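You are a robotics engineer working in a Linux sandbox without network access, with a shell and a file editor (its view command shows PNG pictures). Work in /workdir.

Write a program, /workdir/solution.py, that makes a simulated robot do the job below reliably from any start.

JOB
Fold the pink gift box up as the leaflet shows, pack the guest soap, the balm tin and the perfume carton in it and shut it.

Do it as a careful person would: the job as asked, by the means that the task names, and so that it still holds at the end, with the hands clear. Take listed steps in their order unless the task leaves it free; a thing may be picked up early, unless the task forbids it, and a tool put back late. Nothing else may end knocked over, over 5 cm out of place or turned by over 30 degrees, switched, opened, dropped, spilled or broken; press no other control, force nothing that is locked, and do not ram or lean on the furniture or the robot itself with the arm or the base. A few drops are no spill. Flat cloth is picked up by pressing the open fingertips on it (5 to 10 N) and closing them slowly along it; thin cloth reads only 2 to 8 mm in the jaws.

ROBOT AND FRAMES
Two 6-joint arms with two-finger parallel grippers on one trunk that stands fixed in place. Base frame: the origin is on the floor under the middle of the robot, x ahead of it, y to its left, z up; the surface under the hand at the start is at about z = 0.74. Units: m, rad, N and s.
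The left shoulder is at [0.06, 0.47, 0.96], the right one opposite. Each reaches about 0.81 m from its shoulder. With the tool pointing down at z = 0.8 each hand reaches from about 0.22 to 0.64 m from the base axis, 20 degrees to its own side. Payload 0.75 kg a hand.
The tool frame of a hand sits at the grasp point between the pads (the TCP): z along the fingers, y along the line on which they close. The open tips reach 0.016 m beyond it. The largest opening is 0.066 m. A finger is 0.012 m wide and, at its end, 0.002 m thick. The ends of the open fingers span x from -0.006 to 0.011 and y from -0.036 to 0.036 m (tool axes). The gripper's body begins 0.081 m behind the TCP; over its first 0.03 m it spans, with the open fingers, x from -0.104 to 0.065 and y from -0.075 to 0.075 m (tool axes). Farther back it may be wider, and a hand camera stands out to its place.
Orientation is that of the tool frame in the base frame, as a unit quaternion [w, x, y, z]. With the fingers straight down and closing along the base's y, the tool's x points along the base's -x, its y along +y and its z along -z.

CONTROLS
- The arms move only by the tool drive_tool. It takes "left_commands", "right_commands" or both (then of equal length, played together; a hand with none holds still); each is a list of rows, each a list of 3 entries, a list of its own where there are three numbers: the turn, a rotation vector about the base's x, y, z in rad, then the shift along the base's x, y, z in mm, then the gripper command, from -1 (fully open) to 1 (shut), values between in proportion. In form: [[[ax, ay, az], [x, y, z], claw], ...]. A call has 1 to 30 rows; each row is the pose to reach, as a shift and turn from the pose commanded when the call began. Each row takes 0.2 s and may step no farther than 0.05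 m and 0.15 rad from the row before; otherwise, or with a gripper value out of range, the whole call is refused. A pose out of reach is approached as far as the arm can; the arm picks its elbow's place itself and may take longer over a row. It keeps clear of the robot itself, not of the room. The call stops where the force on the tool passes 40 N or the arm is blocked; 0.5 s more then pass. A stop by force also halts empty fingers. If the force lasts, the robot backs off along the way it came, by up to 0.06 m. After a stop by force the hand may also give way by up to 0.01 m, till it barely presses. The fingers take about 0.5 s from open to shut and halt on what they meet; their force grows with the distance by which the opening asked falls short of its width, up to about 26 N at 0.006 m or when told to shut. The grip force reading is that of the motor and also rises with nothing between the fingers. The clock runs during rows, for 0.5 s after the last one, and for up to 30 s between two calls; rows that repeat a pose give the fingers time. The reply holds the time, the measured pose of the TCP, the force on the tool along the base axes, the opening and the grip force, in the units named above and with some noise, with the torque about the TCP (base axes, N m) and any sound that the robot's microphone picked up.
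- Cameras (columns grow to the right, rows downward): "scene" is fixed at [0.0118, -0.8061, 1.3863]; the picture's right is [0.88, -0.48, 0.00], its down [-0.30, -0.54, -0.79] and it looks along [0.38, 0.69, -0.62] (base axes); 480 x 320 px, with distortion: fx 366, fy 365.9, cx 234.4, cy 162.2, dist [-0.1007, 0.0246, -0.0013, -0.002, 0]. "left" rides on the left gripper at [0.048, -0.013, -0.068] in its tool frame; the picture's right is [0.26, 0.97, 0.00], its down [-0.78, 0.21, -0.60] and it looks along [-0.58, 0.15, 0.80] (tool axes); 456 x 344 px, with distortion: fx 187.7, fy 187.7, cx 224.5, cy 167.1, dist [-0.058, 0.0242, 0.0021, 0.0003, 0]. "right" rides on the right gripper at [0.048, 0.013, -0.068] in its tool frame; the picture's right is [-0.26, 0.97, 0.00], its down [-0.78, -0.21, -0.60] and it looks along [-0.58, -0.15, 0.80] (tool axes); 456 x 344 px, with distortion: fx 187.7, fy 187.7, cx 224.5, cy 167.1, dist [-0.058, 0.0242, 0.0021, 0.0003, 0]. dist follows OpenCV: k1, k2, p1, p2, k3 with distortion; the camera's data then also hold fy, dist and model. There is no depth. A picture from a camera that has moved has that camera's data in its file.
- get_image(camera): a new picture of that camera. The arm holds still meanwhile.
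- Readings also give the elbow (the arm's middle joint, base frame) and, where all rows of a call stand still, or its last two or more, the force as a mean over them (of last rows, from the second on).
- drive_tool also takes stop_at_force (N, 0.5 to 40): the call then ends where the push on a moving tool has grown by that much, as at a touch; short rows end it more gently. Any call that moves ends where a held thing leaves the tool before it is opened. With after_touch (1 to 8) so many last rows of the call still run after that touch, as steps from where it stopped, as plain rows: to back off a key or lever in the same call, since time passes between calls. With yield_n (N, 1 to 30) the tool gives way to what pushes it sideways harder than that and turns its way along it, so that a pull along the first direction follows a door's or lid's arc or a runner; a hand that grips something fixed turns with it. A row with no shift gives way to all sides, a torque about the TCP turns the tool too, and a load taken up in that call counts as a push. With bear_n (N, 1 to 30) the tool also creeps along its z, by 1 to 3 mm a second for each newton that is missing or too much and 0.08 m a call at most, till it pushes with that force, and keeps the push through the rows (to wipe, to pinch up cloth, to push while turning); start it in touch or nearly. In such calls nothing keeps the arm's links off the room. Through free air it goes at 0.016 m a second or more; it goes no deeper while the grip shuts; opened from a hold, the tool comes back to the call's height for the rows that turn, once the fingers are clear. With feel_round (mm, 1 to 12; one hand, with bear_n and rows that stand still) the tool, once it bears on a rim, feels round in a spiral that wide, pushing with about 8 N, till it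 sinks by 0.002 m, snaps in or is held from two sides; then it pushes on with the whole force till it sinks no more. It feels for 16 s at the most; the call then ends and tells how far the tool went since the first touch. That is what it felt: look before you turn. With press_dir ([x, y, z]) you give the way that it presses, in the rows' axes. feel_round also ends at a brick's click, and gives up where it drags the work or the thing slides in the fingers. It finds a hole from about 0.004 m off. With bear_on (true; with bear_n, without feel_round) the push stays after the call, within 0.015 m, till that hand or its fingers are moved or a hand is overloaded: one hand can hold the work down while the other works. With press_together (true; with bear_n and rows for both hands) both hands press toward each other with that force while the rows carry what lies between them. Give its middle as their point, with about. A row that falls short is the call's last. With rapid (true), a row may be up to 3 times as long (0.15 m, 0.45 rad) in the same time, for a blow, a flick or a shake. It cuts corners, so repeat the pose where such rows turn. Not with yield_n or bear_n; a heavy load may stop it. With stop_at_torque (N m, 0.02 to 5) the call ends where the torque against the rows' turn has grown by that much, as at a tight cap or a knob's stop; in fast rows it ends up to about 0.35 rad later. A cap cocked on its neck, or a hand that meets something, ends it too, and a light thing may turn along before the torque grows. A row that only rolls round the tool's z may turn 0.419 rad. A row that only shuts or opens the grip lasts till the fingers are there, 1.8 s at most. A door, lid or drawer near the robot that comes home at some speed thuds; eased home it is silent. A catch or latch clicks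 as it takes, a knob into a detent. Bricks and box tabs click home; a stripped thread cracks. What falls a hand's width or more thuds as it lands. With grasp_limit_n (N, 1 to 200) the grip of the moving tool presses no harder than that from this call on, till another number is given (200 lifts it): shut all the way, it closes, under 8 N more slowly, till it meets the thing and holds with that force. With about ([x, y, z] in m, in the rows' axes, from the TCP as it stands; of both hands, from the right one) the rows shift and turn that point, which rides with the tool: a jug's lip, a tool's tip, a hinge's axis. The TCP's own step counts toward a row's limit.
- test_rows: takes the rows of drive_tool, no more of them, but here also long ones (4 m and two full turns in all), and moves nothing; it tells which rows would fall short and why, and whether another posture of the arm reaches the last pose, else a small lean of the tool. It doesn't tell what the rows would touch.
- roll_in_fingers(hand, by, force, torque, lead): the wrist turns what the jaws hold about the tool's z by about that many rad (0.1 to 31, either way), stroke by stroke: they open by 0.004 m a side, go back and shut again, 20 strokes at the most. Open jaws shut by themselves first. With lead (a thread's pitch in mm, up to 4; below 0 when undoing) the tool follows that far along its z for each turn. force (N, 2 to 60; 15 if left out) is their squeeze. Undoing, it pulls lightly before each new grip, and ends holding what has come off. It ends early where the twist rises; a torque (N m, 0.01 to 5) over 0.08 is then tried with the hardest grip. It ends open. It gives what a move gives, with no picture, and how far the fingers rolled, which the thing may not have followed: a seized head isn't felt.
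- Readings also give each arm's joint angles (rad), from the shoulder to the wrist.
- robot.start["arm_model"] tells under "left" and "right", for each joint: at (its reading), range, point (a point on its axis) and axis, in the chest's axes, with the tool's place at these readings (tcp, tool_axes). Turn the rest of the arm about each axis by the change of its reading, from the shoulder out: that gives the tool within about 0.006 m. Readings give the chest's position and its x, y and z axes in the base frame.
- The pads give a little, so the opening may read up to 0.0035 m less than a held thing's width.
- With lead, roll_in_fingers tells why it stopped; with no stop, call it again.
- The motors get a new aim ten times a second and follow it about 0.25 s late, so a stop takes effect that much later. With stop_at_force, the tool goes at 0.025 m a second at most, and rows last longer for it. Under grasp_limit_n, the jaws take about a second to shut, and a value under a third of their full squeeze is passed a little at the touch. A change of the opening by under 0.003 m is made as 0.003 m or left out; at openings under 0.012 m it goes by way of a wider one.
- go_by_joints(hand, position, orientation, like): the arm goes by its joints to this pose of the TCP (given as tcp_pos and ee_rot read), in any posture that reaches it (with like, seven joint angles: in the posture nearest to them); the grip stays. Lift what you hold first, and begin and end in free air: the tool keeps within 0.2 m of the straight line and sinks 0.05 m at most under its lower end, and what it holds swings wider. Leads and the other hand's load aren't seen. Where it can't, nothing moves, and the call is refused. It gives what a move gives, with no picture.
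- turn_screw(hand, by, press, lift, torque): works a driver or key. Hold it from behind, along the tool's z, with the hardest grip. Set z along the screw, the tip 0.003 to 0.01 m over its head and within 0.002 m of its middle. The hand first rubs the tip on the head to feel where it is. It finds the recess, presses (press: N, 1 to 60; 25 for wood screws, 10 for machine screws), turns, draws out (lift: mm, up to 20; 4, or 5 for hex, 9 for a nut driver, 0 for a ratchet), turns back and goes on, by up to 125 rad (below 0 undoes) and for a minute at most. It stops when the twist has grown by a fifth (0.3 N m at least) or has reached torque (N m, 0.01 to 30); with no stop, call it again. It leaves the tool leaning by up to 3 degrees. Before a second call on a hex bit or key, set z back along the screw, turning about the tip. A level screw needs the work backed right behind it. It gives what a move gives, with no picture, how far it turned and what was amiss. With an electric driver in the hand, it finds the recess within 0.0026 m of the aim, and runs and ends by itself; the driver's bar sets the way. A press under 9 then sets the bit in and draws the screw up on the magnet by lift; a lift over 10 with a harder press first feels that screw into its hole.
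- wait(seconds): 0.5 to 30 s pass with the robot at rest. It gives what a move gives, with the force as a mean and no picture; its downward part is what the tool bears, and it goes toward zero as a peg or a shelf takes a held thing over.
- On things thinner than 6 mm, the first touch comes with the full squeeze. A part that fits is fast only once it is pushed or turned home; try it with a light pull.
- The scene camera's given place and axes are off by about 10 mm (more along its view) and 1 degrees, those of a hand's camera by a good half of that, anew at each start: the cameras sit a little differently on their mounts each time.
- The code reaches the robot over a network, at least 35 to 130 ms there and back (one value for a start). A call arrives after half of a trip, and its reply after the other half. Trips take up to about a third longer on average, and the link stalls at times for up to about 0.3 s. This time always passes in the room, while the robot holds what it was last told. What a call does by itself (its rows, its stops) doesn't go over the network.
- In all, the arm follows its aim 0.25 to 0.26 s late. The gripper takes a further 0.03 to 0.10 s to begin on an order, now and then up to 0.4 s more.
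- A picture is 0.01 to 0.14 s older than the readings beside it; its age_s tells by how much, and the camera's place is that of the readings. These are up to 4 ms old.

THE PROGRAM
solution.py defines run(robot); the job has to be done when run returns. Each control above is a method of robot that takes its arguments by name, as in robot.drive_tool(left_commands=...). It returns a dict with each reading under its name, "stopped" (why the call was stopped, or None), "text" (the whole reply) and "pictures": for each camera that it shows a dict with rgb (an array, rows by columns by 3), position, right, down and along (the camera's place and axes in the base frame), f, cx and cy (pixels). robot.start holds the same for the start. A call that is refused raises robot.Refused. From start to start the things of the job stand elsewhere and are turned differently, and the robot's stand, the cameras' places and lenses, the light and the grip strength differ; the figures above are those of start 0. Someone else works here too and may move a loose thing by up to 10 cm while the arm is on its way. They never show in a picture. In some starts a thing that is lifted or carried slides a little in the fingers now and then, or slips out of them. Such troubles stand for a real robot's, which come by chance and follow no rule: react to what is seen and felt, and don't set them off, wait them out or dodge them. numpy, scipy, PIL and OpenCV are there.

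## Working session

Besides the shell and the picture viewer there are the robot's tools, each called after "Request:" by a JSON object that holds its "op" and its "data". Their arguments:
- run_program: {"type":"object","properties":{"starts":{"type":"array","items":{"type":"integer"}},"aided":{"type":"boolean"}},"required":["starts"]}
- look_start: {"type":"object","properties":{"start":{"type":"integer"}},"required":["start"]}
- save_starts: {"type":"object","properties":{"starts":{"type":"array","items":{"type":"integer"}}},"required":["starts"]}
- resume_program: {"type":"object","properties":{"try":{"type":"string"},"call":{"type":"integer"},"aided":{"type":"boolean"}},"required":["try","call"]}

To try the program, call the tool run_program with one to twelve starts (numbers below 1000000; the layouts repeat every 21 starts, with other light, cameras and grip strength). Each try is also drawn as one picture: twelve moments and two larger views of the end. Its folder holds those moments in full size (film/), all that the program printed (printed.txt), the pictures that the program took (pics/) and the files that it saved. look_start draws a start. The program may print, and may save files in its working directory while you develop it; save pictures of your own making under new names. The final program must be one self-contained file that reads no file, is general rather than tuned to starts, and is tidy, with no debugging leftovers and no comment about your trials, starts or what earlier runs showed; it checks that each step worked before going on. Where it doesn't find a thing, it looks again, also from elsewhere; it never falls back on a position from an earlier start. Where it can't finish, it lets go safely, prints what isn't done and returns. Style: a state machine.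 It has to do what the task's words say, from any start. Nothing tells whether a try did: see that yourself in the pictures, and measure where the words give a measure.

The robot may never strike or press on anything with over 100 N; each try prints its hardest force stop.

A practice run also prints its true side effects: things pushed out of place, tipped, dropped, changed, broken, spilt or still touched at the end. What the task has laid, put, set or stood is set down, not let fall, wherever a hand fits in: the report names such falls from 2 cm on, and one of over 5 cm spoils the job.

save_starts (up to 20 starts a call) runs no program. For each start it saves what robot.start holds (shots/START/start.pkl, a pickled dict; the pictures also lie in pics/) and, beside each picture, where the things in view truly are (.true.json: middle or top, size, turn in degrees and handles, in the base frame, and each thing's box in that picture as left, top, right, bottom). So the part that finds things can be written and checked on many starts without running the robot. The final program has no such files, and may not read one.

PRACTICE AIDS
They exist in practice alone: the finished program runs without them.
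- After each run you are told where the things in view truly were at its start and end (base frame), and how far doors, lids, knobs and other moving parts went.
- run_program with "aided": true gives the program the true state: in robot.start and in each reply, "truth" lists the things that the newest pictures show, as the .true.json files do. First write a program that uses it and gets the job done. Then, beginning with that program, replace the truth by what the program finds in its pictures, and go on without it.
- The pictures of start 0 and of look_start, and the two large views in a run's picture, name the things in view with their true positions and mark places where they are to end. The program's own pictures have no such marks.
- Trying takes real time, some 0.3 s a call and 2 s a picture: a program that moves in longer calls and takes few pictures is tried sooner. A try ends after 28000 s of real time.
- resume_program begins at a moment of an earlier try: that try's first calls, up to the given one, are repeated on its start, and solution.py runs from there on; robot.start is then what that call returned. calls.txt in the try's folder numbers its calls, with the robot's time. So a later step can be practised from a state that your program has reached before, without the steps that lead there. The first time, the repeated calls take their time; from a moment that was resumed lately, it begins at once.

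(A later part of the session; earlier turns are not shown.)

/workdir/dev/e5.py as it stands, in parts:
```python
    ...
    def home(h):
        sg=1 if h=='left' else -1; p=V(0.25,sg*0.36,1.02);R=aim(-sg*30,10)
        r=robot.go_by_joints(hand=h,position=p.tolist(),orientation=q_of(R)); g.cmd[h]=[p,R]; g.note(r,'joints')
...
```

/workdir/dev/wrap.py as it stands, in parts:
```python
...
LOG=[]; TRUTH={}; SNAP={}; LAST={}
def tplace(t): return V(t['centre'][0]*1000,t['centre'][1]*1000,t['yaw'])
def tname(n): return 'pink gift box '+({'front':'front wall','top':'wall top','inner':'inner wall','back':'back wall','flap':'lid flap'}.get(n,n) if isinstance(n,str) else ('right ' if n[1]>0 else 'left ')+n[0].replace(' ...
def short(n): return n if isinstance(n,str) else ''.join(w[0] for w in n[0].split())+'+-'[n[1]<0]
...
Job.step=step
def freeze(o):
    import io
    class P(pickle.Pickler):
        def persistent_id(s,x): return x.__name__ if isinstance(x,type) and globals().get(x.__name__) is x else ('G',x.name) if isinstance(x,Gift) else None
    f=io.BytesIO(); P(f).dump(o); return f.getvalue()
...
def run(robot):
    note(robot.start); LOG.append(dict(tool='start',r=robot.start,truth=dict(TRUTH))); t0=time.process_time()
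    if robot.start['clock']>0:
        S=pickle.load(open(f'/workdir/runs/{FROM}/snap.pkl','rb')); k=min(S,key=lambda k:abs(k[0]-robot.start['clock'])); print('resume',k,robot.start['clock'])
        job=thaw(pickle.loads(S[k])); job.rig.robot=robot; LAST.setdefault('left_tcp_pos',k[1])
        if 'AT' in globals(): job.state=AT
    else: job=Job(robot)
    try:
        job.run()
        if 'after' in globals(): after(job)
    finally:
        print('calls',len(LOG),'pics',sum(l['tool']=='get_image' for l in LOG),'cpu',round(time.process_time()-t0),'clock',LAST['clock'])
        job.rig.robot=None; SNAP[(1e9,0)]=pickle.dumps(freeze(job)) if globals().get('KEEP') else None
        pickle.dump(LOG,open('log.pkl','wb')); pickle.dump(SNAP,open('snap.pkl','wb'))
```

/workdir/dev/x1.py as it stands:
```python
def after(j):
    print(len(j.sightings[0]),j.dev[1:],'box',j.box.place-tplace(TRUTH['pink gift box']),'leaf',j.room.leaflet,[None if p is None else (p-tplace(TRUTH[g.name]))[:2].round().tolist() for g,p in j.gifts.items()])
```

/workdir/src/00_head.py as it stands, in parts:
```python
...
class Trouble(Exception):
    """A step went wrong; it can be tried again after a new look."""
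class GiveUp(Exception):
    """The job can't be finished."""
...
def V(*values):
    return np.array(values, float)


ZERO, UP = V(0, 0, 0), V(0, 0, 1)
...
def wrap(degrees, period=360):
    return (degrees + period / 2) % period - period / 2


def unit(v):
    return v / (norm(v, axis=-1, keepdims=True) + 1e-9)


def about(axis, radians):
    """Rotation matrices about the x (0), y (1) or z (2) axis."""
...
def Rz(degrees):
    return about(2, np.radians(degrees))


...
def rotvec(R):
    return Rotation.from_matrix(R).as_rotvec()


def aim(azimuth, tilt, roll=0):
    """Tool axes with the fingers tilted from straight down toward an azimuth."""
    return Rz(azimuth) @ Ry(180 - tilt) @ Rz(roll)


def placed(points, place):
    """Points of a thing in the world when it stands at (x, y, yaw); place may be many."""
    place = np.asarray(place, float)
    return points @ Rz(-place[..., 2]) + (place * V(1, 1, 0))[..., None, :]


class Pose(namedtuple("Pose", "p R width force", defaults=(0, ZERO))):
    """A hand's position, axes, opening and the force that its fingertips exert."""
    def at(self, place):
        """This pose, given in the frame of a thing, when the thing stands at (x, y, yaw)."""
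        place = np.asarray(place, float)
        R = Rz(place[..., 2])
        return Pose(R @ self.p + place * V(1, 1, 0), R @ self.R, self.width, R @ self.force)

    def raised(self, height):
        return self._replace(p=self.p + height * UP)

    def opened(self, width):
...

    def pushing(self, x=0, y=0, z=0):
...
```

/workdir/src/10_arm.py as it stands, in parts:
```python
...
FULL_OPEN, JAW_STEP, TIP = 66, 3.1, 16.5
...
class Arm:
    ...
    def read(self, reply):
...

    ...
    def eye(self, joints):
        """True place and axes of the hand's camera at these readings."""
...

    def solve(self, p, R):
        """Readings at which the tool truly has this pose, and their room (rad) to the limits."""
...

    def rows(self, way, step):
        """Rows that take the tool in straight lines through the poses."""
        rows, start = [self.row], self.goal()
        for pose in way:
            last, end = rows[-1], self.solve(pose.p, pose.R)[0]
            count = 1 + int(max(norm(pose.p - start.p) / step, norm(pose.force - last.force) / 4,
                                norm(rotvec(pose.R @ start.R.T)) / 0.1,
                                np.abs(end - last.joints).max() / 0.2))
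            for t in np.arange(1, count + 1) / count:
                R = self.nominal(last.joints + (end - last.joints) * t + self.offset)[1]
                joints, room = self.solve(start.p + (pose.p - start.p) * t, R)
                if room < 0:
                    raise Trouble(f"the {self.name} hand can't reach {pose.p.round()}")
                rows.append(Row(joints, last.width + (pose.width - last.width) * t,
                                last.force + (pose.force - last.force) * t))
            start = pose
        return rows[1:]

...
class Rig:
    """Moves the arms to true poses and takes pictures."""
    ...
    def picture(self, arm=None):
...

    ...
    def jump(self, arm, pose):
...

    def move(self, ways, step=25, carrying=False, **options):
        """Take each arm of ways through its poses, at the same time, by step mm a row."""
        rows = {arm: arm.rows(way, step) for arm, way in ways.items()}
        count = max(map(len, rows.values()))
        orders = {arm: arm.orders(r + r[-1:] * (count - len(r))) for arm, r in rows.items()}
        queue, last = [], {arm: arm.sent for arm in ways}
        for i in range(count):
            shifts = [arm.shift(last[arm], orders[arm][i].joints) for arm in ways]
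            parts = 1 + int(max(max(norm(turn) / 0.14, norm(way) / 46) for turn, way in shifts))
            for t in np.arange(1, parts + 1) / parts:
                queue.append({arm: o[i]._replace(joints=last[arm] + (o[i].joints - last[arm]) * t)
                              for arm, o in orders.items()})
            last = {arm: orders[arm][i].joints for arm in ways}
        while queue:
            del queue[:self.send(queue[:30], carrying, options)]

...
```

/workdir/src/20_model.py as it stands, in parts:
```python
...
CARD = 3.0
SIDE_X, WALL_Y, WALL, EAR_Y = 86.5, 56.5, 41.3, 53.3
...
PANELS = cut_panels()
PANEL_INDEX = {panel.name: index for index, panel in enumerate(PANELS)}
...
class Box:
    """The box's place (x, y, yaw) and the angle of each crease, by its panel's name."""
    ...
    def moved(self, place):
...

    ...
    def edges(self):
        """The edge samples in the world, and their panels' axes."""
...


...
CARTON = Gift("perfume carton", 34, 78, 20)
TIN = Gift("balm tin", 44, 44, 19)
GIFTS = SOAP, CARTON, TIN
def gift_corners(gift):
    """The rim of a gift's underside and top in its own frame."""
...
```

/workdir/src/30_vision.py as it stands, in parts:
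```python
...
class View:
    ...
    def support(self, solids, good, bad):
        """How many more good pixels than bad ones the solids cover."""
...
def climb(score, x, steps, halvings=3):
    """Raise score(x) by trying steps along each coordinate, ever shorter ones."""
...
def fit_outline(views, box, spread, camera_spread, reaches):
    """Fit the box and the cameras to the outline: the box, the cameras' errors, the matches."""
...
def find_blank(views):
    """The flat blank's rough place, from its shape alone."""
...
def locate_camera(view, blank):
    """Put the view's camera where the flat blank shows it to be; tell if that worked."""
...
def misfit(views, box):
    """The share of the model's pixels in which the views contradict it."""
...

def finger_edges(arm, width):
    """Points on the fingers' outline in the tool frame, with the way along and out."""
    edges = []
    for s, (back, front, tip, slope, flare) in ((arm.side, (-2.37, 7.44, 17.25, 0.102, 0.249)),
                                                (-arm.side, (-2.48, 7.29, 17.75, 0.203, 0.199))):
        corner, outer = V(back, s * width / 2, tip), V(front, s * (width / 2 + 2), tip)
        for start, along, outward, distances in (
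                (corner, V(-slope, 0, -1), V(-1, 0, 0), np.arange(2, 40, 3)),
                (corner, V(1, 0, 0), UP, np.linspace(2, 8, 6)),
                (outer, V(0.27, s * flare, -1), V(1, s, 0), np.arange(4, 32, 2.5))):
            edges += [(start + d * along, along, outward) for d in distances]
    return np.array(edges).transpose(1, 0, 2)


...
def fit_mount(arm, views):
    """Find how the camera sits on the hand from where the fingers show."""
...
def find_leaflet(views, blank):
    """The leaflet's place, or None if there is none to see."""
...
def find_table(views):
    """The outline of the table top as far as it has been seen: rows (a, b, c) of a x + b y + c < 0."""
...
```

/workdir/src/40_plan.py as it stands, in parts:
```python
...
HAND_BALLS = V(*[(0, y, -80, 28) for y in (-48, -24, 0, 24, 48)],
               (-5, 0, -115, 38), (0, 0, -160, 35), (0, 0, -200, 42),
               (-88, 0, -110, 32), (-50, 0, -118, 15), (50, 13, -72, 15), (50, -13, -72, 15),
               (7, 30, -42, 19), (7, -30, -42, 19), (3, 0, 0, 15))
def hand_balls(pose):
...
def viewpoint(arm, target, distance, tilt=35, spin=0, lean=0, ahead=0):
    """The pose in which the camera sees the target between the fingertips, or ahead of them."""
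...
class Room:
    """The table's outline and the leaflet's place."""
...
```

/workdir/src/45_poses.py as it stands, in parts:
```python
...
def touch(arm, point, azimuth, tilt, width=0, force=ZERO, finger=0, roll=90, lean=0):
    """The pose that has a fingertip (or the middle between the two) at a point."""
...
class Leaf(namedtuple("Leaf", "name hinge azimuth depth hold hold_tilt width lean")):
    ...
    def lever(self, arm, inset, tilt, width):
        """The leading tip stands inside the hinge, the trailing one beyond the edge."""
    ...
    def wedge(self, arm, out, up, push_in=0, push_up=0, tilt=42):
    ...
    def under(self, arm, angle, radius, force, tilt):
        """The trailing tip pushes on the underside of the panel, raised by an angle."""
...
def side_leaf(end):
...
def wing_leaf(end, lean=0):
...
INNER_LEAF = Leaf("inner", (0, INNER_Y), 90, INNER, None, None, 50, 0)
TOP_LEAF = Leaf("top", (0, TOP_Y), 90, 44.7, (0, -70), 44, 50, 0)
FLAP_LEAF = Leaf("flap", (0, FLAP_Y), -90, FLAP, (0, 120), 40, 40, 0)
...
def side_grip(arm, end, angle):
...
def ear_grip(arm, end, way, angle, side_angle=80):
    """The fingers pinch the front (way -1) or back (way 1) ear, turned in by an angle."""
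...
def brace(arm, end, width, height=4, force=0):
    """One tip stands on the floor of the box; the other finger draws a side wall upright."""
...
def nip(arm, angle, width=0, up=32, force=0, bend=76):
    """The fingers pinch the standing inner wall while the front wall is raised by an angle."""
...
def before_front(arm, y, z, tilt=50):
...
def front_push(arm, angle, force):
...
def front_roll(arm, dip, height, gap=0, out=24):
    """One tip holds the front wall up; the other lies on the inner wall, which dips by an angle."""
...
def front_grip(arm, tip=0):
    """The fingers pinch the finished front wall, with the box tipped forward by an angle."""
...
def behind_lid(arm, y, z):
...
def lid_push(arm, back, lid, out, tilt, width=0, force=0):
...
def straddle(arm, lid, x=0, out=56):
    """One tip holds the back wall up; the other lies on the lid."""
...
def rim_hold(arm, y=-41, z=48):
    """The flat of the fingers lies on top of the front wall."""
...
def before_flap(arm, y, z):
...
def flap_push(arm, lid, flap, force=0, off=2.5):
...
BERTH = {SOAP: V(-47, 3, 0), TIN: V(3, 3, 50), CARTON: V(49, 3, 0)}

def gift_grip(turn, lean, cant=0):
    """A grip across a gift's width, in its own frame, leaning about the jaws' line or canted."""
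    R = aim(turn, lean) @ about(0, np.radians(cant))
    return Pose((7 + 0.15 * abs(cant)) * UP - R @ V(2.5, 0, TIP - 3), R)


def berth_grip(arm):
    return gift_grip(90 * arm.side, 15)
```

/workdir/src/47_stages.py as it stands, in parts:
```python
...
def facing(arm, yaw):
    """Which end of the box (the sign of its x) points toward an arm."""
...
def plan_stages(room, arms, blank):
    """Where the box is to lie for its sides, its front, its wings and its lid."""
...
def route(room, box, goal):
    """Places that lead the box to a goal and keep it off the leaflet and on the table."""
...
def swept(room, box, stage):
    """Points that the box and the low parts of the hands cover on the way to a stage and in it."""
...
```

View /workdir/view/a.png

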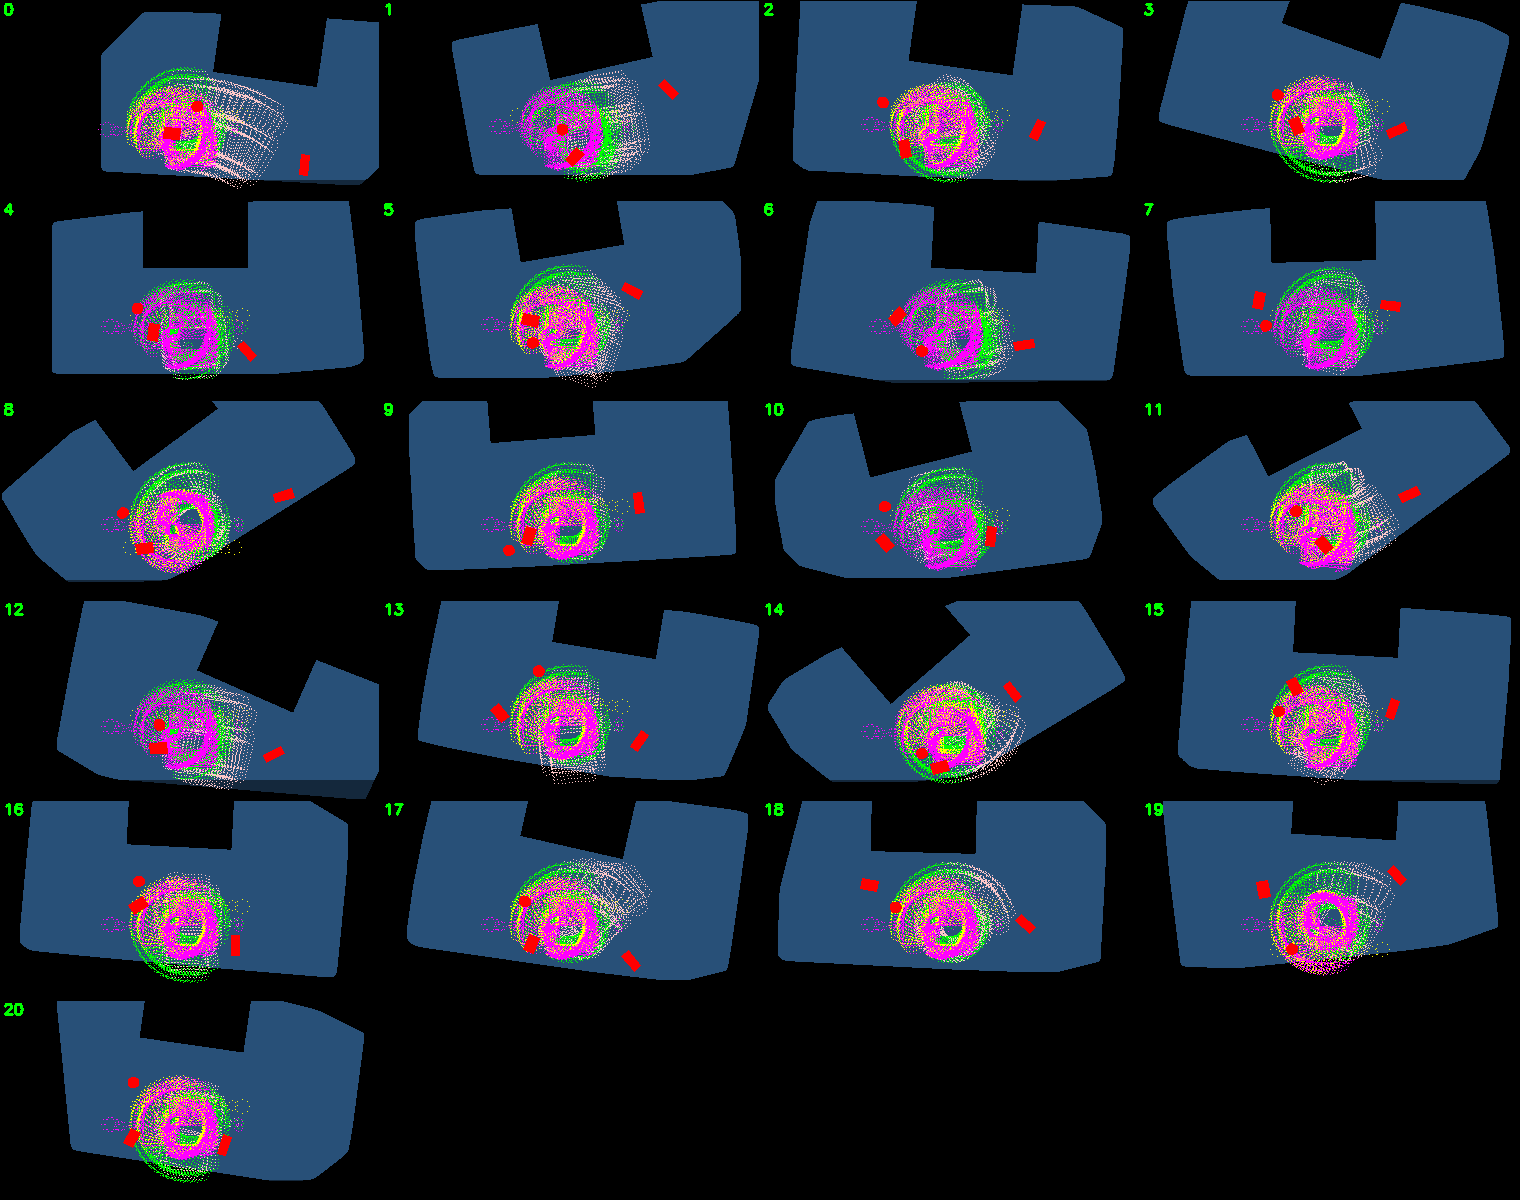

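```bash
cd /workdir && python - <<'E'
p='src/30_vision.py'; s=open(p).read()
s=s.replace('''def finger_edges(''','''def measure_box(views, box, unsure, search=False):
    """Fit the box to the views; of the creases, only the unsure ones may have changed much."""
    def score(values):
        polygons = Box(values).polygons()
        return sum(view.support(polygons, view.pink, view.table) for view in views)

    def slide(values, shifts):
        place = max((values[:3] + shift for shift in shifts), key=lambda p: score(np.r_[p, values[3:]]))
        return np.r_[climb(lambda p: score(np.r_[p, values[3:]]), place, (12, 12, 4))[1], values[3:]]

    far = product(range(-120, 121, 30), range(-120, 121, 30), range(-45, 46, 15))
    values = slide(box.values, far if search else [ZERO])
    spread = np.r_[30, 30, 10, np.full(len(PANELS) - 1, 2.0)]
    for index in (PANEL_INDEX[name] + 2 for name in unsure):
        tries = np.tile(values, (17, 1))
        tries[1:, index] = np.arange(0, 121, 8)
        values = max(tries, key=lambda v: score(v) - 2 * abs(v[index] - box.values[index]))
        spread[index] = 15
    return fit_outline(views, Box(slide(values, [ZERO])), spread, (0.15, 0.7), (8, 5, 3, 2, 2))[0]


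def finger_edges(''')
open(p,'w').write(s)
p='src/45_poses.py'; s=open(p).read()
s=s[:s.index('def gift_grip(')]+'''def gift_grip(arm, lean=15, cant=0):
    """A grip across a gift's width, in its own frame, leaning about the jaws' line or canted."""
    R = aim(90 * arm.side, lean) @ about(0, np.radians(cant))
    return Pose((8 + 0.2 * abs(cant)) * UP - R @ V(2.5, 0, TIP - 3), R)


'''
open(p,'w').write(s)
p='src/47_stages.py'; s=open(p).read().replace('berth_grip','gift_grip')
s+='''def turned_alike(gift, place):
    """The places that look the same as this one."""
    return place + np.outer(np.arange(0, 360, 15 if gift is TIN else 180), UP)


def gift_room(keep_out, gift, places):
    """How far a gift at each of the places is from the points in the tree keep_out."""
    spine = V(*[(0, y * (gift.length - gift.width) / 2, 0) for y in (-1, 0, 1)])
    return keep_out.query(placed(spine, places)[..., :2])[0].min(-1) - 0.65 * gift.width


def choose_grip(room, arm, gift, place):
    """The least slanted grip that has room: its merit, the grip, the place that it refers to."""
    places, choices = turned_alike(gift, place), []
    for lean, cant in product((15, 0, -15, 30, -30), (0, 8, -8, 16, -16)):
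        pose = gift_grip(arm, lean, cant).at(places)
        margin = np.minimum(room.margin(arm, pose), room.margin(arm, pose.raised(70)))
        merit = (np.minimum(margin, 22) - 0.5 * abs(cant) - 0.1 * abs(lean - 15)
                 - np.abs(arm.solve(pose.p, pose.R)[0][:, 5]))
        choices.append((merit.max(), gift_grip(arm, lean, cant), places[merit.argmax()]))
    return max(choices, key=lambda choice: choice[0])


def choose_spot(room, keep_out, arm, grip, gift, place, others):
    """A place nearby where the gift is out of the way and easy to pick up again."""
    spots = V(*product(range(240, 680, 20), range(-560, 561, 20), range(0, 360, 45)))
    gaps = [gift_room(keep_out, gift, spots), room.free(placed(gift_corners(gift), spots)).min(1)]
    gaps += [room.margin(arm, pose.at(spots).raised(height))
             for pose in (grip, gift_grip(arm)) for height in (0, 130)]
    gaps += [norm(spots[:, :2] - other[:2], axis=1) - 60 for other in others]
    pose = grip.at(spots)
    merit = (np.minimum(np.min(gaps, 0), 45) - 0.03 * norm(spots[:, :2] - place[:2], axis=1)
             - 2 * np.abs(arm.solve(pose.p, pose.R)[0][:, 5]))
    return spots[merit.argmax()]


'''
open(p,'w').write(s)
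E
cat > src/50_job.py <<'E'
# ---------------------------------------------------------------- the job

# Viewpoints (distance, tilt, spin, lean, ahead) from which the arms are calibrated.
HIGH_VIEWS = ((520, 50, 0, 10, 0), (520, 5, -80, 0, 20), (380, 20, -45, 0, 0),
              (330, 15, 0, 10, 0), (400, 35, 50, 10, 0))
LOW_VIEWS = ((290, 38, 0, 0, 0), (250, 55, 0, 5, 0), (230, 30, 45, 5, 0), (220, 8, 80, 0, 0),
             (220, 5, 0, 0, 0), (270, -15, -70, 0, 15), (220, 10, -90, 0, 0), (240, 30, -60, 0, 0))
ENDS = 1, -1
SIDES, WINGS = [("side", end) for end in ENDS], [("wing", end) for end in ENDS]
FRONT_EARS, BACK_EARS = [("front ear", end) for end in ENDS], [("back ear", end) for end in ENDS]
FRONT = ["front", "top", "inner"]
HARD_GRIP, LIGHT_GRIP = 200, 6


class Job:
    """The state machine: each state is a method that does one step and names the next state."""

    def __init__(self, robot):
        self.rig = Rig(robot)
        self.right, self.left = self.arms = self.rig.arms
        self.room, self.box, self.stages = Room(), None, []
        self.gifts, self.packed, self.sightings = {}, set(), []
        self.state, self.tries = "survey", Counter()

    def run(self):
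        while self.state != "done":
            self.state = self.step()

    def step(self):
        return getattr(self, self.state)()

    def attempt(self, what, limit):
        self.tries[what] += 1
        if self.tries[what] > limit:
            raise GiveUp(f"{limit} tries failed at: {what}")
        return self.tries[what] - 1

    # ---- moving

    def other(self, arm):
        return self.left if arm is self.right else self.right

    def hand_at(self, end):
        return self.right if facing(self.right, self.box.place[2]) == end else self.left

    def go(self, arm, *way, **options):
        """Move a hand through poses in the world; the other one, if it is idle, makes way."""
        other = self.other(arm)
        balls = np.array([hand_balls(pose) for pose in way])[:, :, None] - hand_balls(other.goal())
        gap = (norm(balls, axis=-1) - HAND_BALLS[:, 3] - HAND_BALLS[:, 3:]).min()
        if gap < 40 and other.goal().p[2] > 130:
            self.rest(other)
        self.rig.move({arm: way}, **options)

    def work(self, arm, *way, **options):
        """Move a hand through poses in the box frame."""
        self.go(arm, *[pose.at(self.box.place) for pose in way], **options)

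    def work_both(self, right, left, step):
        self.rig.move({arm: [pose.at(self.box.place) for pose in way]
                       for arm, way in zip(self.arms, (right, left))}, step)

    def resting(self, arm):
        return viewpoint(arm, V(380, -330 * arm.side, 0), 420, 10, lean=10)

    def rising(self, arm, height=100):
        pose = arm.goal()
        return [pose, pose.raised(max(height - pose.p[2], 0))]

    def rest(self, *arms):
        self.rig.move({arm: self.rising(arm) + [self.resting(arm)] for arm in arms})

    def pin(self, arm, pose, force):
        self.work(arm, pose.raised(70))
        self.work(arm, pose, pose.pushing(z=-force), step=12)

    # ---- looking

    def look(self, *unsure, at=(0, 20, 10)):
        """Measure the box from both hands; if the fit is poor, again from farther off."""
        for search, distance, tilt in ((False, 300, 38), (True, 420, 40), (True, 480, 30)):
            target = placed(V(at), self.box.place)[0]
            self.rig.move({arm: self.rising(arm) + [self.outlook(arm, target, distance, tilt)]
                           for arm in self.arms})
            if self.measure([panel.name for panel in PANELS[1:]] if search else unsure, search):
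                return
        raise Trouble("the box doesn't look as it should")

    def outlook(self, arm, target, distance, tilt):
        poses = [viewpoint(arm, target, distance, tilt, lean=lean) for lean in (8, 0, 20, -10, 30)]
        return max(poses, key=lambda pose: min(self.room.margin(arm, pose), 30))

    def measure(self, unsure, search=False):
        views = [self.rig.picture(arm) for arm in self.arms]
        box = measure_box(views, self.box, unsure, search)
        good = misfit(views, box) < 0.04
        if good:
            self.box = box
        return good

    def tour(self, arm, viewpoints, margin):
        """Pictures of the blank from those viewpoints at which the hand has room."""
        views = []
        for numbers in viewpoints:
            pose = viewpoint(arm, placed(V((0, 25, 0)), self.box.place)[0], *numbers)
            if self.room.margin(arm, pose) > margin:
                self.go(arm, pose, pose)
                views.append(self.rig.picture(arm))
        self.rest(arm)
        return views

    def calibrate(self, views):
        turn, origin = Rz(self.box.place[2]), self.box.place * V(1, 1, 0)
        group = [(view, (view.eye - origin) @ turn, turn.T @ view.axes)
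                 for view in views if locate_camera(view, self.box)]
        if any(sum(view.arm is arm for view, _, _ in group) < 2 for arm in self.arms):
            raise Trouble("the flat box isn't seen well enough")
        self.box, miss = calibrate(self.arms, self.sightings + [group], self.box)
        if miss > 2.5:
            raise Trouble("the pictures of the flat box disagree")
        self.sightings.append(group)

    def find_gifts(self, gifts, views=()):
        """Find the gifts in the views at hand, and in new ones from more and more places."""
        views, missing = list(views), list(gifts)
        for y, x in ((None, None), (330, 380), (170, 380), (450, 450), (250, 520)):
            if y:
                self.rig.move({arm: self.rising(arm, 160) + [self.outlook(arm, V(x, -y * arm.side, 0), 420, 10)]
                               for arm in self.arms})
                views = [self.rig.picture(arm) for arm in self.arms]
            found = {gift: find_gift(views, gift, self.room) for gift in missing}
            self.gifts.update({gift: place for gift, place in found.items() if place is not None})
            missing = [gift for gift in missing if found[gift] is None]
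            if not missing:
                return
        raise Trouble(f"the {missing[0].name} is nowhere to be seen")

    # ---- getting ready

    def survey(self):
        """Find the blank, calibrate the arms on it and map the table."""
        self.attempt("finding the things", 3)
        for arm in sorted(self.arms, key=lambda arm: arm.side * arm.pose().p[1]):
            self.rig.jump(arm, self.resting(arm))
        sides = [self.rig.picture(arm) for arm in self.arms]
        scene = self.rig.picture()
        self.rig.move({arm: [viewpoint(arm, V(390, -60, 0), 480, 40, lean=10)] for arm in self.arms})
        views = [self.rig.picture(arm) for arm in self.arms]
        self.box, self.sightings = find_blank(views + [scene]), []
        self.rest(self.left)
        for arm in self.arms:
            views += self.tour(arm, HIGH_VIEWS, 15)
            fit_mount(arm, [view for view in views if view.arm is arm])
        self.calibrate(views)
        views += sides
        for view in views:
            view.eye, view.axes = view.arm.eye(view.joints)
        if locate_camera(scene, self.box):
            views.append(scene)
        self.room = Room(find_table(views), find_leaflet(views, self.box))
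        self.find_gifts(GIFTS, views)
        self.stages = plan_stages(self.room, self.arms, self.box)
        return "clear"

    def gift_hand(self, gift):
        return self.right if gift is CARTON else self.left

    def clear(self):
        """Put aside any gift that lies where the box or the hands will be."""
        boxes = [self.box] + [b.box.moved(a.box.place) for a, b in zip(self.stages, self.stages[1:])]
        keep_out = cKDTree(np.vstack([swept(self.room, *pair) for pair in zip(boxes, self.stages)]))
        for gift in sorted(GIFTS, key=lambda gift: -self.gifts[gift][0]):
            place, arm = self.gifts[gift], self.gift_hand(gift)
            handy = self.room.margin(arm, gift_grip(arm).at(turned_alike(gift, place))).max() > 20
            if gift_room(keep_out, gift, place) < 20 or not handy:
                if self.attempt("putting aside the " + gift.name, 99) > 3:
                    continue
                grip, place = self.pick(arm, gift)
                others = [self.gifts[other] for other in GIFTS if other is not gift]
                self.put(arm, gift, grip, place, choose_spot(self.room, keep_out, arm, grip, gift, place, others))
                self.rest(arm)
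                return "clear"
        return "drag" if len(self.stages) == 4 else "turn"

    def spot_gift(self, arm, gift):
        """Measure a gift under the hand; tell if it is there."""
        place = find_gift([self.rig.picture(arm)], gift, self.room)
        if place is not None:
            self.gifts[gift] = place
        return place is not None

    def pick(self, arm, gift):
        for _ in range(4):
            _, grip, place = choose_grip(self.room, arm, gift, self.gifts[gift])
            self.go(arm, *[grip.at(place).raised(70).opened(FULL_OPEN)] * 2)
            if not self.spot_gift(arm, gift):
                self.find_gifts([gift])
                continue
            shift = wrap(self.gifts[gift] - place, V(1e4, 1e4, 180)) * V(1, 1, gift is not TIN)
            if norm(shift) < 15:
                break
        else:
            raise Trouble(f"the {gift.name} isn't where it was seen")
        place = place + shift
        self.go(arm, grip.at(place).raised(25).opened(FULL_OPEN), grip.at(place).opened(gift.width + 18), step=15)
        self.go(arm, *[grip.at(place)] * 3, grasp_limit_n=LIGHT_GRIP)
        if abs(arm.width - gift.width) > 5:
            raise Trouble(f"the {gift.name} isn't in the fingers")
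        return grip, place

    def put(self, arm, gift, grip, start, goal, floor=0):
        """Carry a gift no higher than is needed and set it down."""
        things = np.vstack([self.box.edges()[0]] + [placed(gift_corners(other), self.gifts[other])
                                                    for other in GIFTS if other is not gift])
        aside = cKDTree(np.linspace(start[:2], goal[:2], 40)).query(things[:, :2])[0]
        height = 10 + np.max(things[:, 2] - np.interp(aside, (55, 60, 130, 131), (0, 50, 50, 500)), initial=0)
        self.go(arm, grip.at(start).raised(height), grip.at(goal).raised(height), carrying=True, step=20)
        down = grip.at(goal).raised(floor)
        self.go(arm, down.raised(6), down, down, carrying=True, step=12)
        down = down.opened(arm.width + (7 if floor else 16))
        self.go(arm, down, down, down)
        self.go(arm, down.raised(50), *[down.raised(70).opened(FULL_OPEN)] * 3)
        self.gifts[gift] = goal
        if not floor and not self.spot_gift(arm, gift):
            self.find_gifts([gift])

    def in_place(self):
        """Whether the box lies well enough for the next stage."""
        stage = self.stages[0]
        planned, actual = (min(self.room.margin(arm, pose.at(place)) for arm, pose in stage.poses)
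                           for place in (stage.box.place, self.box.place))
        off = wrap(self.box.place - stage.box.place, V(1e4, 1e4, 360))
        return actual > min(planned - 6, 18) and norm(off[:2]) < 20 and abs(off[2]) < 6

    def drag(self):
        """Slide the flat blank into place under the fingertips of both hands."""
        self.look()
        if self.in_place():
            return "sharpen"
        self.attempt("sliding the flat box into place", 7)
        start = self.box.place
        places = [p for p in route(self.room, self.box, self.stages[0].box.place) if abs(p[2] - start[2]) < 56]
        turn = places[-1][2] - start[2]
        places = V(start, *places, places[-1] + np.clip(turn, -4, 4) * UP)
        ways = {}
        for arm in self.arms:
            spot = V(0, 40, 4) + Rz(-start[2] - turn / 2) @ V(0, -78 * arm.side, 0)
            tips = placed(V(spot), places)[:, 0]
            poses = [touch(arm, tip, 75 * arm.side, 28) for tip in tips]
            pulls = 4.5 * unit(np.diff(tips, axis=0)) - 7 * UP
            self.go(arm, poses[0].raised(40))
            ways[arm] = [poses[0], poses[0].pushing(z=-7), poses[0].pushing(*pulls[0]),
                         *[pose.pushing(*pull) for pose, pull in zip(poses[1:], pulls)],
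                         poses[-1].pushing(z=-7), poses[-1], poses[-1].raised(50)]
        self.rig.move(ways, step=12, abreast=True)
        self.box = self.box.moved(places[-2])
        return "drag"

    def sharpen(self):
        """Calibrate again from close by, in postures like those of the work."""
        self.attempt("calibrating the arms", 3)
        self.rest(self.left)
        self.calibrate([view for arm in self.arms for view in self.tour(arm, LOW_VIEWS, 20)])
        self.stages.pop(0)
        self.look()
        return "sides"

    def turn(self):
        """Carry the box by a side wall to the place of the next stage."""
        goal = self.stages[0].box.place
        if self.in_place():
            self.lean = self.stages.pop(0).lean
            return ("flap", "wings", "hook")[len(self.stages)]
        self.attempt("turning the box", 9)
        arm = self.left if wrap(goal[2]) + wrap(self.box.place[2]) < 30 else self.right
        grip = side_grip(arm, -1, self.box["side", -1])
        places = route(self.room, self.box, goal)
        self.rest(self.other(arm))
        self.work(arm, grip.opened(30).raised(50), grip.opened(30))
        self.work(arm, grip, grip, grip, grasp_limit_n=HARD_GRIP)
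        self.go(arm, *[grip.raised(3).at(place) for place in [self.box.place] + places], step=15)
        self.box = self.box.moved(places[-1])
        self.work(arm, grip, *[grip.opened(30)] * 3, grip.opened(30).raised(50))
        self.look(("side", -1))
        return "turn"

    # ---- folding

    def prise(self, arm, leaf, inset, lift):
        """Lever a flat panel's edge off the table, by the friction of a finger against it."""
        width, level = min(leaf.depth + inset + 8, FULL_OPEN), np.degrees(2.8 / (leaf.depth + inset))
        down = leaf.lever(arm, inset, level, width)
        self.work(arm, down.raised(67))
        self.work(arm, down.raised(15), down, down.pushing(z=-PRISE), step=10)
        shut = leaf.lever(arm, inset, level, leaf.depth + inset - 1).opened(0).pushing(z=-PRISE)
        self.work(arm, *[shut] * 4, step=2, grasp_limit_n=7)
        width = max(arm.width, leaf.depth)
        tilts = np.r_[np.linspace(level, level - lift, 8), level - 5]
        self.work(arm, *[leaf.lever(arm, inset, tilt, width).opened(0).pushing(z=-PRISE) for tilt in tilts], step=10)
        free = leaf.lever(arm, inset, level - 5, min(width + 7, FULL_OPEN))
        self.work(arm, *[free.pushing(z=-PRISE)] * 3, free, free.raised(25), grasp_limit_n=HARD_GRIP)
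        self.work(arm, down.raised(70))

    def swing(self, arm, leaf, angle, radius=0.7, extra=0, last_tilt=25):
        """Slip a fingertip under a prised panel and fold it over by an angle; it springs back."""
        self.work(arm, leaf.wedge(arm, leaf.depth + 10, 60), leaf.wedge(arm, leaf.depth + 6, 15))
        self.work(arm, leaf.wedge(arm, leaf.depth + 4, 0), leaf.wedge(arm, leaf.depth + 4, 0, 0, -2),
                  leaf.wedge(arm, leaf.depth - 10, 0, 3, -1), step=5)
        way = [leaf.under(arm, a, radius * leaf.depth, 1.5 + a / 60 + np.interp(a, (130, 145), (0, extra)),
                          np.interp(a, (50, 110), (42, last_tilt))) for a in np.linspace(20, angle, 14)]
        self.work(arm, *way, step=8)
        self.work(arm, *[pose.pushing() for pose in way[:1:-1]], leaf.wedge(arm, leaf.depth + 10, 70), step=15)

    def fold(self, arm, leaf, angle, extra=0):
        """One step toward creasing a panel: prise it if it is flat, else swing it over."""
        self.attempt(f"folding the {leaf.name}", 8)
        if self.box[leaf.name] < 8:
            self.prise(arm, leaf, 6, 22)
            self.prise(arm, leaf, 14, 26)
            self.box[leaf.name] = 12
        else:
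            self.pin(self.other(arm), leaf.pin(self.other(arm)), 18)
            self.swing(arm, leaf, angle, extra=extra)
            self.box[leaf.name] = 0.575 * min(angle, 172) - 9
        self.look(leaf.name, at=(leaf.hinge[0] / 3, leaf.hinge[1] * 0.7, 10))

    def sides(self):
        for end in ENDS:
            if self.box["side", end] < 58:
                self.fold(self.hand_at(end), side_leaf(end), 141)
                return "sides"
        return "ears"

    def ears(self):
        for end in ENDS:
            due = [(name, way, angle) for name, way, angle in (("front ear", -1, 150), ("back ear", 1, 160))
                   if self.box[name, end] < 62]
            if due:
                self.attempt("folding the ears", 6)
                for name, way, angle in due:
                    self.fold_ear(self.hand_at(end), end, way, angle)
                    self.box[name, end] = 0.575 * angle - 9
                self.look(("side", end), *[(name, end) for name, _, _ in due], at=(40 * end, 0, 10))
                return "ears"
        return "clear"

    def fold_ear(self, arm, end, way, angle):
        grip = ear_grip(arm, end, way, self.box["back ear" if way > 0 else "front ear", end], self.box["side", end])
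        rest = 0.575 * angle - 9
        self.work(arm, grip.opened(30).raised(60), grip.opened(30), step=20)
        self.work(arm, grip, grip, grip, grasp_limit_n=20)
        self.work(arm, *[ear_grip(arm, end, way, a) for a in np.linspace(0, angle, 10)], step=12)
        self.work(arm, *[ear_grip(arm, end, way, a) for a in np.linspace(angle, rest, 5)])
        free = ear_grip(arm, end, way, rest).opened(24)
        self.work(arm, free, free, free, free.raised(60), grasp_limit_n=HARD_GRIP)

    def hook(self):
        """Crease the top of the front wall beforehand, so that it will hook over the ears."""
        right, left = self.arms
        if self.box["top"] + self.box["inner"] > 62:
            return "roll"
        self.attempt("creasing the top of the front wall", 8)
        if self.box["top"] + self.box["inner"] < 8:
            self.prise(right, INNER_LEAF, 6, 22)
            self.prise(right, INNER_LEAF, 14, 26)
            self.box["inner"] = 10
            self.look("inner", at=(0, -50, 10))
        else:
            self.pin(left, TOP_LEAF.pin(left), 20)
            self.swing(right, TOP_LEAF, 50, last_tilt=42)
            self.swing(right, TOP_LEAF._replace(width=0), 155, 0.52, 3, 42)
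            self.box["top"] = 74
            self.look("top", "front", at=(0, -50, 10))
        return "hook"

    def land(self, end):
        self.work(self.left, brace(self.left, end, FULL_OPEN, 75))
        self.work(self.left, brace(self.left, end, FULL_OPEN), brace(self.left, end, FULL_OPEN, 4, BRACE), step=12)

    def draw(self, end):
        self.work(self.left, *[brace(self.left, end, width, 4, BRACE) for width in np.r_[np.linspace(66, 39, 8), 39]])

    def leave(self, end):
        self.work(self.left, *[brace(self.left, end, width, height)
                               for width, height in ((39, 4), (44, 7), (52, 8), (60, 8), (60, 75))], step=20)

    def roll(self):
        """Stand the front wall up and hook its top over one ear, then over the other."""
        right, left = self.arms
        self.attempt("rolling the front wall over the ears", 4)
        if self.box["front"] < 8:
            self.pin(left, touch(left, (25, 36, 4), -90, 44), 18)
            self.work(right, nip(right, 0, 30, 70), nip(right, 0, 30), step=20)
            self.work(right, *[nip(right, 0)] * 4, *[nip(right, a, force=3) for a in (10, 20, 30, 38)], step=10)
            self.work(right, nip(right, 14), *[nip(right, 14, 30)] * 3, nip(right, 14, 30, 60), step=20)
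            self.box["front"] = 12
            self.look("front", at=(0, -30, 10))
        self.land(1)
        self.work(right, before_front(right, -150, 45), before_front(right, -135, 10))
        self.work(right, before_front(right, -115, 2), before_front(right, -100, 2),
                  before_front(right, -88, 3).pushing(y=2), front_push(right, 22, 3),
                  front_push(right, 40, 4), front_push(right, 55, 4.5), step=8)
        self.draw(1)
        self.work(right, front_push(right, 60, 4.5), front_push(right, 75, 5), front_push(right, 88, 6.5), step=8)
        self.work(right, *[front_roll(right, -22, 30, 10, 20).pushing(y=5.5)] * 2, step=5)
        self.work(right, *[front_roll(right, -22, 30, 0, 20).pushing(y=4, z=-12)] * 2, step=5)
        self.leave(1)
        self.land(-1)
        self.work(right, *[front_roll(right, -22, 30, 8, 20).pushing(y=5.5)] * 2, step=5)
        self.draw(-1)
        self.work(right, front_roll(right, -12, 30).pushing(y=4, z=-3),
                  front_roll(right, 5, 28).pushing(y=1, z=-10), step=5)
        self.leave(-1)
        self.rest(left)
        for dip, height in ((22, 24), (40, 21), (60, 20), (75, 18)):
            self.work(right, *[front_roll(right, dip, height).pushing(z=-12)] * 2, step=4)
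        return "lock"

    def lock(self):
        """Pinch the inner wall against the front wall until its tabs snap into their slots."""
        right = self.right
        pinch = touch(right, (0, -50, 13), 90, 0)
        self.work(right, *[pinch] * 5, step=20)
        for _ in range(4):
            if right.width < 11.5:
                break
            low = pinch.raised(-7)
            self.work(right, *[pinch.opened(26)] * 3, *[low.opened(26).pushing(z=-8)] * 2)
            self.work(right, *[low] * 4)
        self.work(right, *[pinch.raised(-1).pushing(z=-6)] * 2)
        self.work(right, *[pinch.opened(30)] * 3, pinch.opened(30).raised(77), step=20)
        for names, angle in ((SIDES, 88), (FRONT_EARS, 90), (["front"], 89), (["top"], 81), (["inner"], 98)):
            for name in names:
                self.box[name] = angle
        self.look("front", "top", "inner", *SIDES)
        if min(self.box[name] for name in SIDES + ["front"]) < 82:
            raise GiveUp("front")
        return "clear"

    def wings(self):
        for end in ENDS:
            if self.box["wing", end] < 80:
                self.fold(self.hand_at(end), wing_leaf(end, self.lean), 178, 2)
                return "wings"
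        return "clear"

    def flap(self):
        if self.box["flap"] < 48:
            self.fold(self.left, FLAP_LEAF, 125)
            return "flap"
        return "back"

    def back(self):
        """Tip the box to get a finger under the lid, and fold the back wall up."""
        right, left = self.arms
        if self.box["back"] > 20:
            return "pack"
        self.attempt("folding the back wall", 3)
        grip = front_grip(right)
        self.work(right, grip.opened(34).raised(50), grip.opened(34), step=20)
        self.work(right, *[grip] * 4, front_grip(right, 8), front_grip(right, 16), step=5, grasp_limit_n=HARD_GRIP)
        self.work(left, behind_lid(left, 270, 120), behind_lid(left, 250, 50), behind_lid(left, 230, 12), behind_lid(left, 170, 14), step=20)
        self.work(right, front_grip(right, 8), grip, grip.pushing(z=-10), step=5)
        way = [lid_push(left, back, 8, out, 55, 0, 1.5)
               for back, out in ((15, 75), (30, 60), (45, 45), (60, 45), (75, 45), (90, 45))]
        self.work(left, *way, step=12)
        self.work(left, *[pose.pushing() for pose in way[:0:-1]], behind_lid(left, 230, 60), behind_lid(left, 240, 130), step=20)
        self.work(right, grip, *[grip.opened(34)] * 3, grip.opened(34).raised(50))
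        self.box["back"] = 38
        self.look("back", "lid", at=(0, 50, 40))
        return "back"

    # ---- packing and shutting

    def pack(self):
        for gift in GIFTS:
            if gift not in self.packed:
                self.attempt("packing the " + gift.name, 5)
                arm = self.gift_hand(gift)
                self.rest(*self.arms)
                grip, place = self.pick(arm, gift)
                berth = placed(V(BERTH[gift]), self.box.place)[0] + self.box.place[2] * UP
                self.put(arm, gift, grip, place, berth, CARD)
                self.rig.picture(arm)
                self.go(arm, *self.rising(arm, 160))
                self.packed.add(gift)
                self.look(at=(0, 30, 40))
                return "pack"
        return "shut"

    def shut(self):
        """Raise the lid, press its flap in behind the front wall and press the lid home."""
        right, left = self.arms
        self.attempt("shutting the lid", 1)
        self.work(right, rim_hold(right, z=75), grasp_limit_n=HARD_GRIP)
        self.work(right, rim_hold(right), rim_hold(right).pushing(z=-16), step=10)
        self.work(left, behind_lid(left, 240, 150), behind_lid(left, 230, 60), lid_push(left, 20, 0, 56, 55), grasp_limit_n=HARD_GRIP)
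        self.work(left, *[lid_push(left, back, lid, 56, *hand) for back, lid, *hand in (
            (45, 3, 55, 30, 1), (60, 5, 55, 46, 1.4), (75, 6, 58, 56, 1.4), (90, 8, 60, 62, 1.6),
            (90, 25, 60, 62, 2), (90, 50, 46, 62, 2))], step=8)
        self.work(left, lid_push(left, 90, 51, 56, 46, 62))
        self.work(right, rim_hold(right), rim_hold(right, -43, 52), rim_hold(right, -80, 53),
                  before_flap(right, -95, 80), step=10)
        self.work(right, viewpoint(right, V(0, -20, 40), 230, 55, lean=5))
        self.box["back"], self.box["lid"] = 90, 51
        for lid in (64, None):
            self.measure(["back", "lid"])
            pose = left.pose()
            tip = pose.p + pose.R @ V(2.5, -pose.width / 2 - 1, TIP) - self.box.place * V(1, 1, 0)
            x, y, z = tip @ Rz(self.box.place[2])
            out = np.hypot(y - WALL_Y, z - 42.5)
            if lid:
                self.work(left, *[straddle(left, lid, x, out)] * 2, step=5)
                self.box["back"], self.box["lid"] = 90, lid
        lid = self.box["lid"] + self.box["back"] - 90

        def hold(angle, y=0, z=0):
            return straddle(left, angle, x, out).pushing(y=-y, z=-z)

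        flap = self.box["flap"]
        self.work(right, before_flap(right, -95, 80))
        self.work(right, flap_push(right, lid, flap, off=10), flap_push(right, lid, flap), step=5)
        self.work_both([flap_push(right, lid, a, 4) for a in (78, 92, 106)],
                       [hold(64, y) for y in (0, 0, 1, 2, 3)], 4)
        self.work_both([flap_push(right, a, 106, 4) for a in np.linspace(lid, 77, 9)],
                       [hold(64 + (79 - lid) * t, 3, t) for t in np.linspace(0, 1, 9)], 100)
        self.work_both([before_flap(right, -48, 47).pushing(y=3), before_flap(right, -56, 50), before_flap(right, -70, 58)],
                       [hold(84, 3, 5), hold(84, 3, 5), hold(86, 1, 5), hold(88, 0, 5)], 4)
        self.work(right, before_flap(right, -110, 80))
        self.work(left, hold(90, 0, 6), step=5)
        self.work(left, hold(90), hold(82), step=2)
        self.box["back"], self.box["lid"], self.box["flap"] = 88, 92, 88
        self.look("back", "lid", at=(0, 0, 30))
        return "done"


PRISE, BRACE = 13, 18


def run(robot):
    Job(robot).run()
E
python - <<'E'
p='/workdir/src/10_arm.py'; s=open(p).read()
s=s.replace('''    def rows(self, way, step):
        """Rows that take the tool in straight lines through the poses."""
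        rows, start = [self.row], self.goal()
        for pose in way:
            last, end = rows[-1], self.solve(pose.p, pose.R)[0]
            count = 1 + int(max(norm(pose.p - start.p) / step, norm(pose.force - last.force) / 4,
                                norm(rotvec(pose.R @ start.R.T)) / 0.1,
                                np.abs(end - last.joints).max() / 0.2))
''','''    def pace(self, way, step):
        """How many rows each leg of a way takes."""
        way = [self.goal()._replace(force=self.row.force), *way]
        return [1 + int(max(norm(b.p - a.p) / step, norm(b.force - a.force) / 4,
                            norm(rotvec(b.R @ a.R.T)) / 0.1,
                            np.abs(self.solve(b.p, b.R)[0] - self.solve(a.p, a.R)[0]).max() / 0.2))
                for a, b in zip(way, way[1:])]

    def rows(self, way, counts):
        """Rows that take the tool in straight lines through the poses."""
        rows, start = [self.row], self.goal()
        for pose, count in zip(way, counts):
            last, end = rows[-1], self.solve(pose.p, pose.R)[0]
''')
s=s.replace('''step=25, carrying=False, **options):
        """Take each arm of ways through its poses, at the same time, by step mm a row."""
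        rows = {arm: arm.rows(way, step) for arm, way in ways.items()}
''','''step=25, abreast=False, carrying=False, **options):
        """Take each arm of ways through its poses, by step mm a row; abreast, pose by pose."""
        paces = {arm: arm.pace(way, step) for arm, way in ways.items()}
        rows = {arm: arm.rows(way, np.max([*paces.values()], 0) if abreast else paces[arm])
                for arm, way in ways.items()}
''')
open(p,'w').write(s)
p='/workdir/dev/wrap.py'; s=open(p).read()
s=s.replace("def freeze(o):",'''def tbox(T=TRUTH): return Box(np.r_[tplace(T['pink gift box']),[T.get(tname(p.name),{}).get('now',0) for p in PANELS[1:]]])
SEEN={}
def state():
    if 'pink gift box' not in TRUTH: return ''
    b=tbox(); t=TRUTH['pink gift box']; o=''
    for n,v in [('@',tuple(int(round(x)) for x in b.place)),('tilt',t.get('tilt'))]+[(short(p.name),round(b[p.name])) for p in PANELS[1:]]:
        if SEEN.get(n,0)!=v and (n in('@','tilt') or abs(SEEN.get(n,0)-v)>1): o+=f' {n}={v}'.replace(', ',','); SEEN[n]=v
    return o
_mb=measure_box
def measure_box(views,box,unsure,search=False):
    b=_mb(views,box,unsure,search); m=misfit(views,b)
    LOG[-1]['look']=dict(cams=[(v.eye,v.axes) for v in views],prior=box.values.copy(),unsure=list(unsure),search=search,out=b.values.copy())
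    if 'pink gift box' in TRUTH:
        t=tbox(); e=wrap(b.values-t.values)
        print(f'  LOOK err{e[:3]} mis {m:.3f}',' '.join(f'{short(p.name)} {b[p.name]:.0f}/{t[p.name]:.0f}' for p in PANELS[1:] if (p.name in unsure and not search) or abs(b[p.name]-t[p.name])>4),'|'+state())
    else: print(f'  LOOK {b.place} mis {m:.3f}',' '.join(f'{short(n)} {b[n]:.0f}' for n in unsure))
    return b
_cal=calibrate
def calibrate(arms,s,blank):
    b,m=_cal(arms,s,blank); print('  CAL',[len(g) for g in s],round(m,2),b.place-(tbox().place if TRUTH else 0),*[np.degrees(a.offset) for a in arms]); return b,m
_fg=find_gift
def find_gift(v,g,room):
    p=_fg(v,g,room)
    if v: print('  GIFT',g.name,p,'' if p is None or g.name not in TRUTH else wrap(p-tplace(TRUTH[g.name]),V(1e4,1e4,180)))
    return p
_move=Rig.move
def move(self,ways,*a,**k):
    try: _move(self,ways,*a,**k)
    finally:
        f=[x for x in traceback.extract_stack()[:-1] if x.name not in('go','work','work_both')][-1]; o=f'    .{len(LOG)-1} {f.name}:{f.lineno}'
        pl=JOB.box.place if JOB.box else ZERO; B=Rz(pl[2])
        for arm in ways:
            P,G=arm.pose(),arm.goal(); o+=f' {arm.name[0]}{(P.p+TIP*P.R[:,2]-pl*V(1,1,0))@B} e{(P.p+TIP*P.R[:,2]-G.p-TIP*G.R[:,2])@B} w{arm.width:.1f}'
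        print(' '.join(o.split()).replace('[ ','['),'|'+state())
Rig.move=move
def freeze(o):''')
s=s.replace("    try:\n        job.run()","    globals()['JOB']=job\n    try:\n        job.run()")
open(p,'w').write(s)
E
echo "STOP='hook'" > dev/x1.py; ./mk.sh src/*.py dev/wrap.py dev/x1.py
python - <<'E'
# detail lines go to a file, not to the reply
p='/workdir/dev/wrap.py'; s=open(p).read()
s=s.replace("LOG=[];","import builtins\nOUT=[]\ndef print(*a):\n    t=' '.join(map(str,a)); OUT.append(t); open('detail.txt','a').write(t+'\\n')\nLOG=[];")
s=s.replace("        job.rig.robot=None; SNAP","        builtins.print('\\n'.join([o for o in OUT if o[0]!='.'][-4:]))\n        job.rig.robot=None; SNAP")
open(p,'w').write(s)
E
./mk.sh src/*.py dev/wrap.py dev/x1.py
```

```text
(no output)
```

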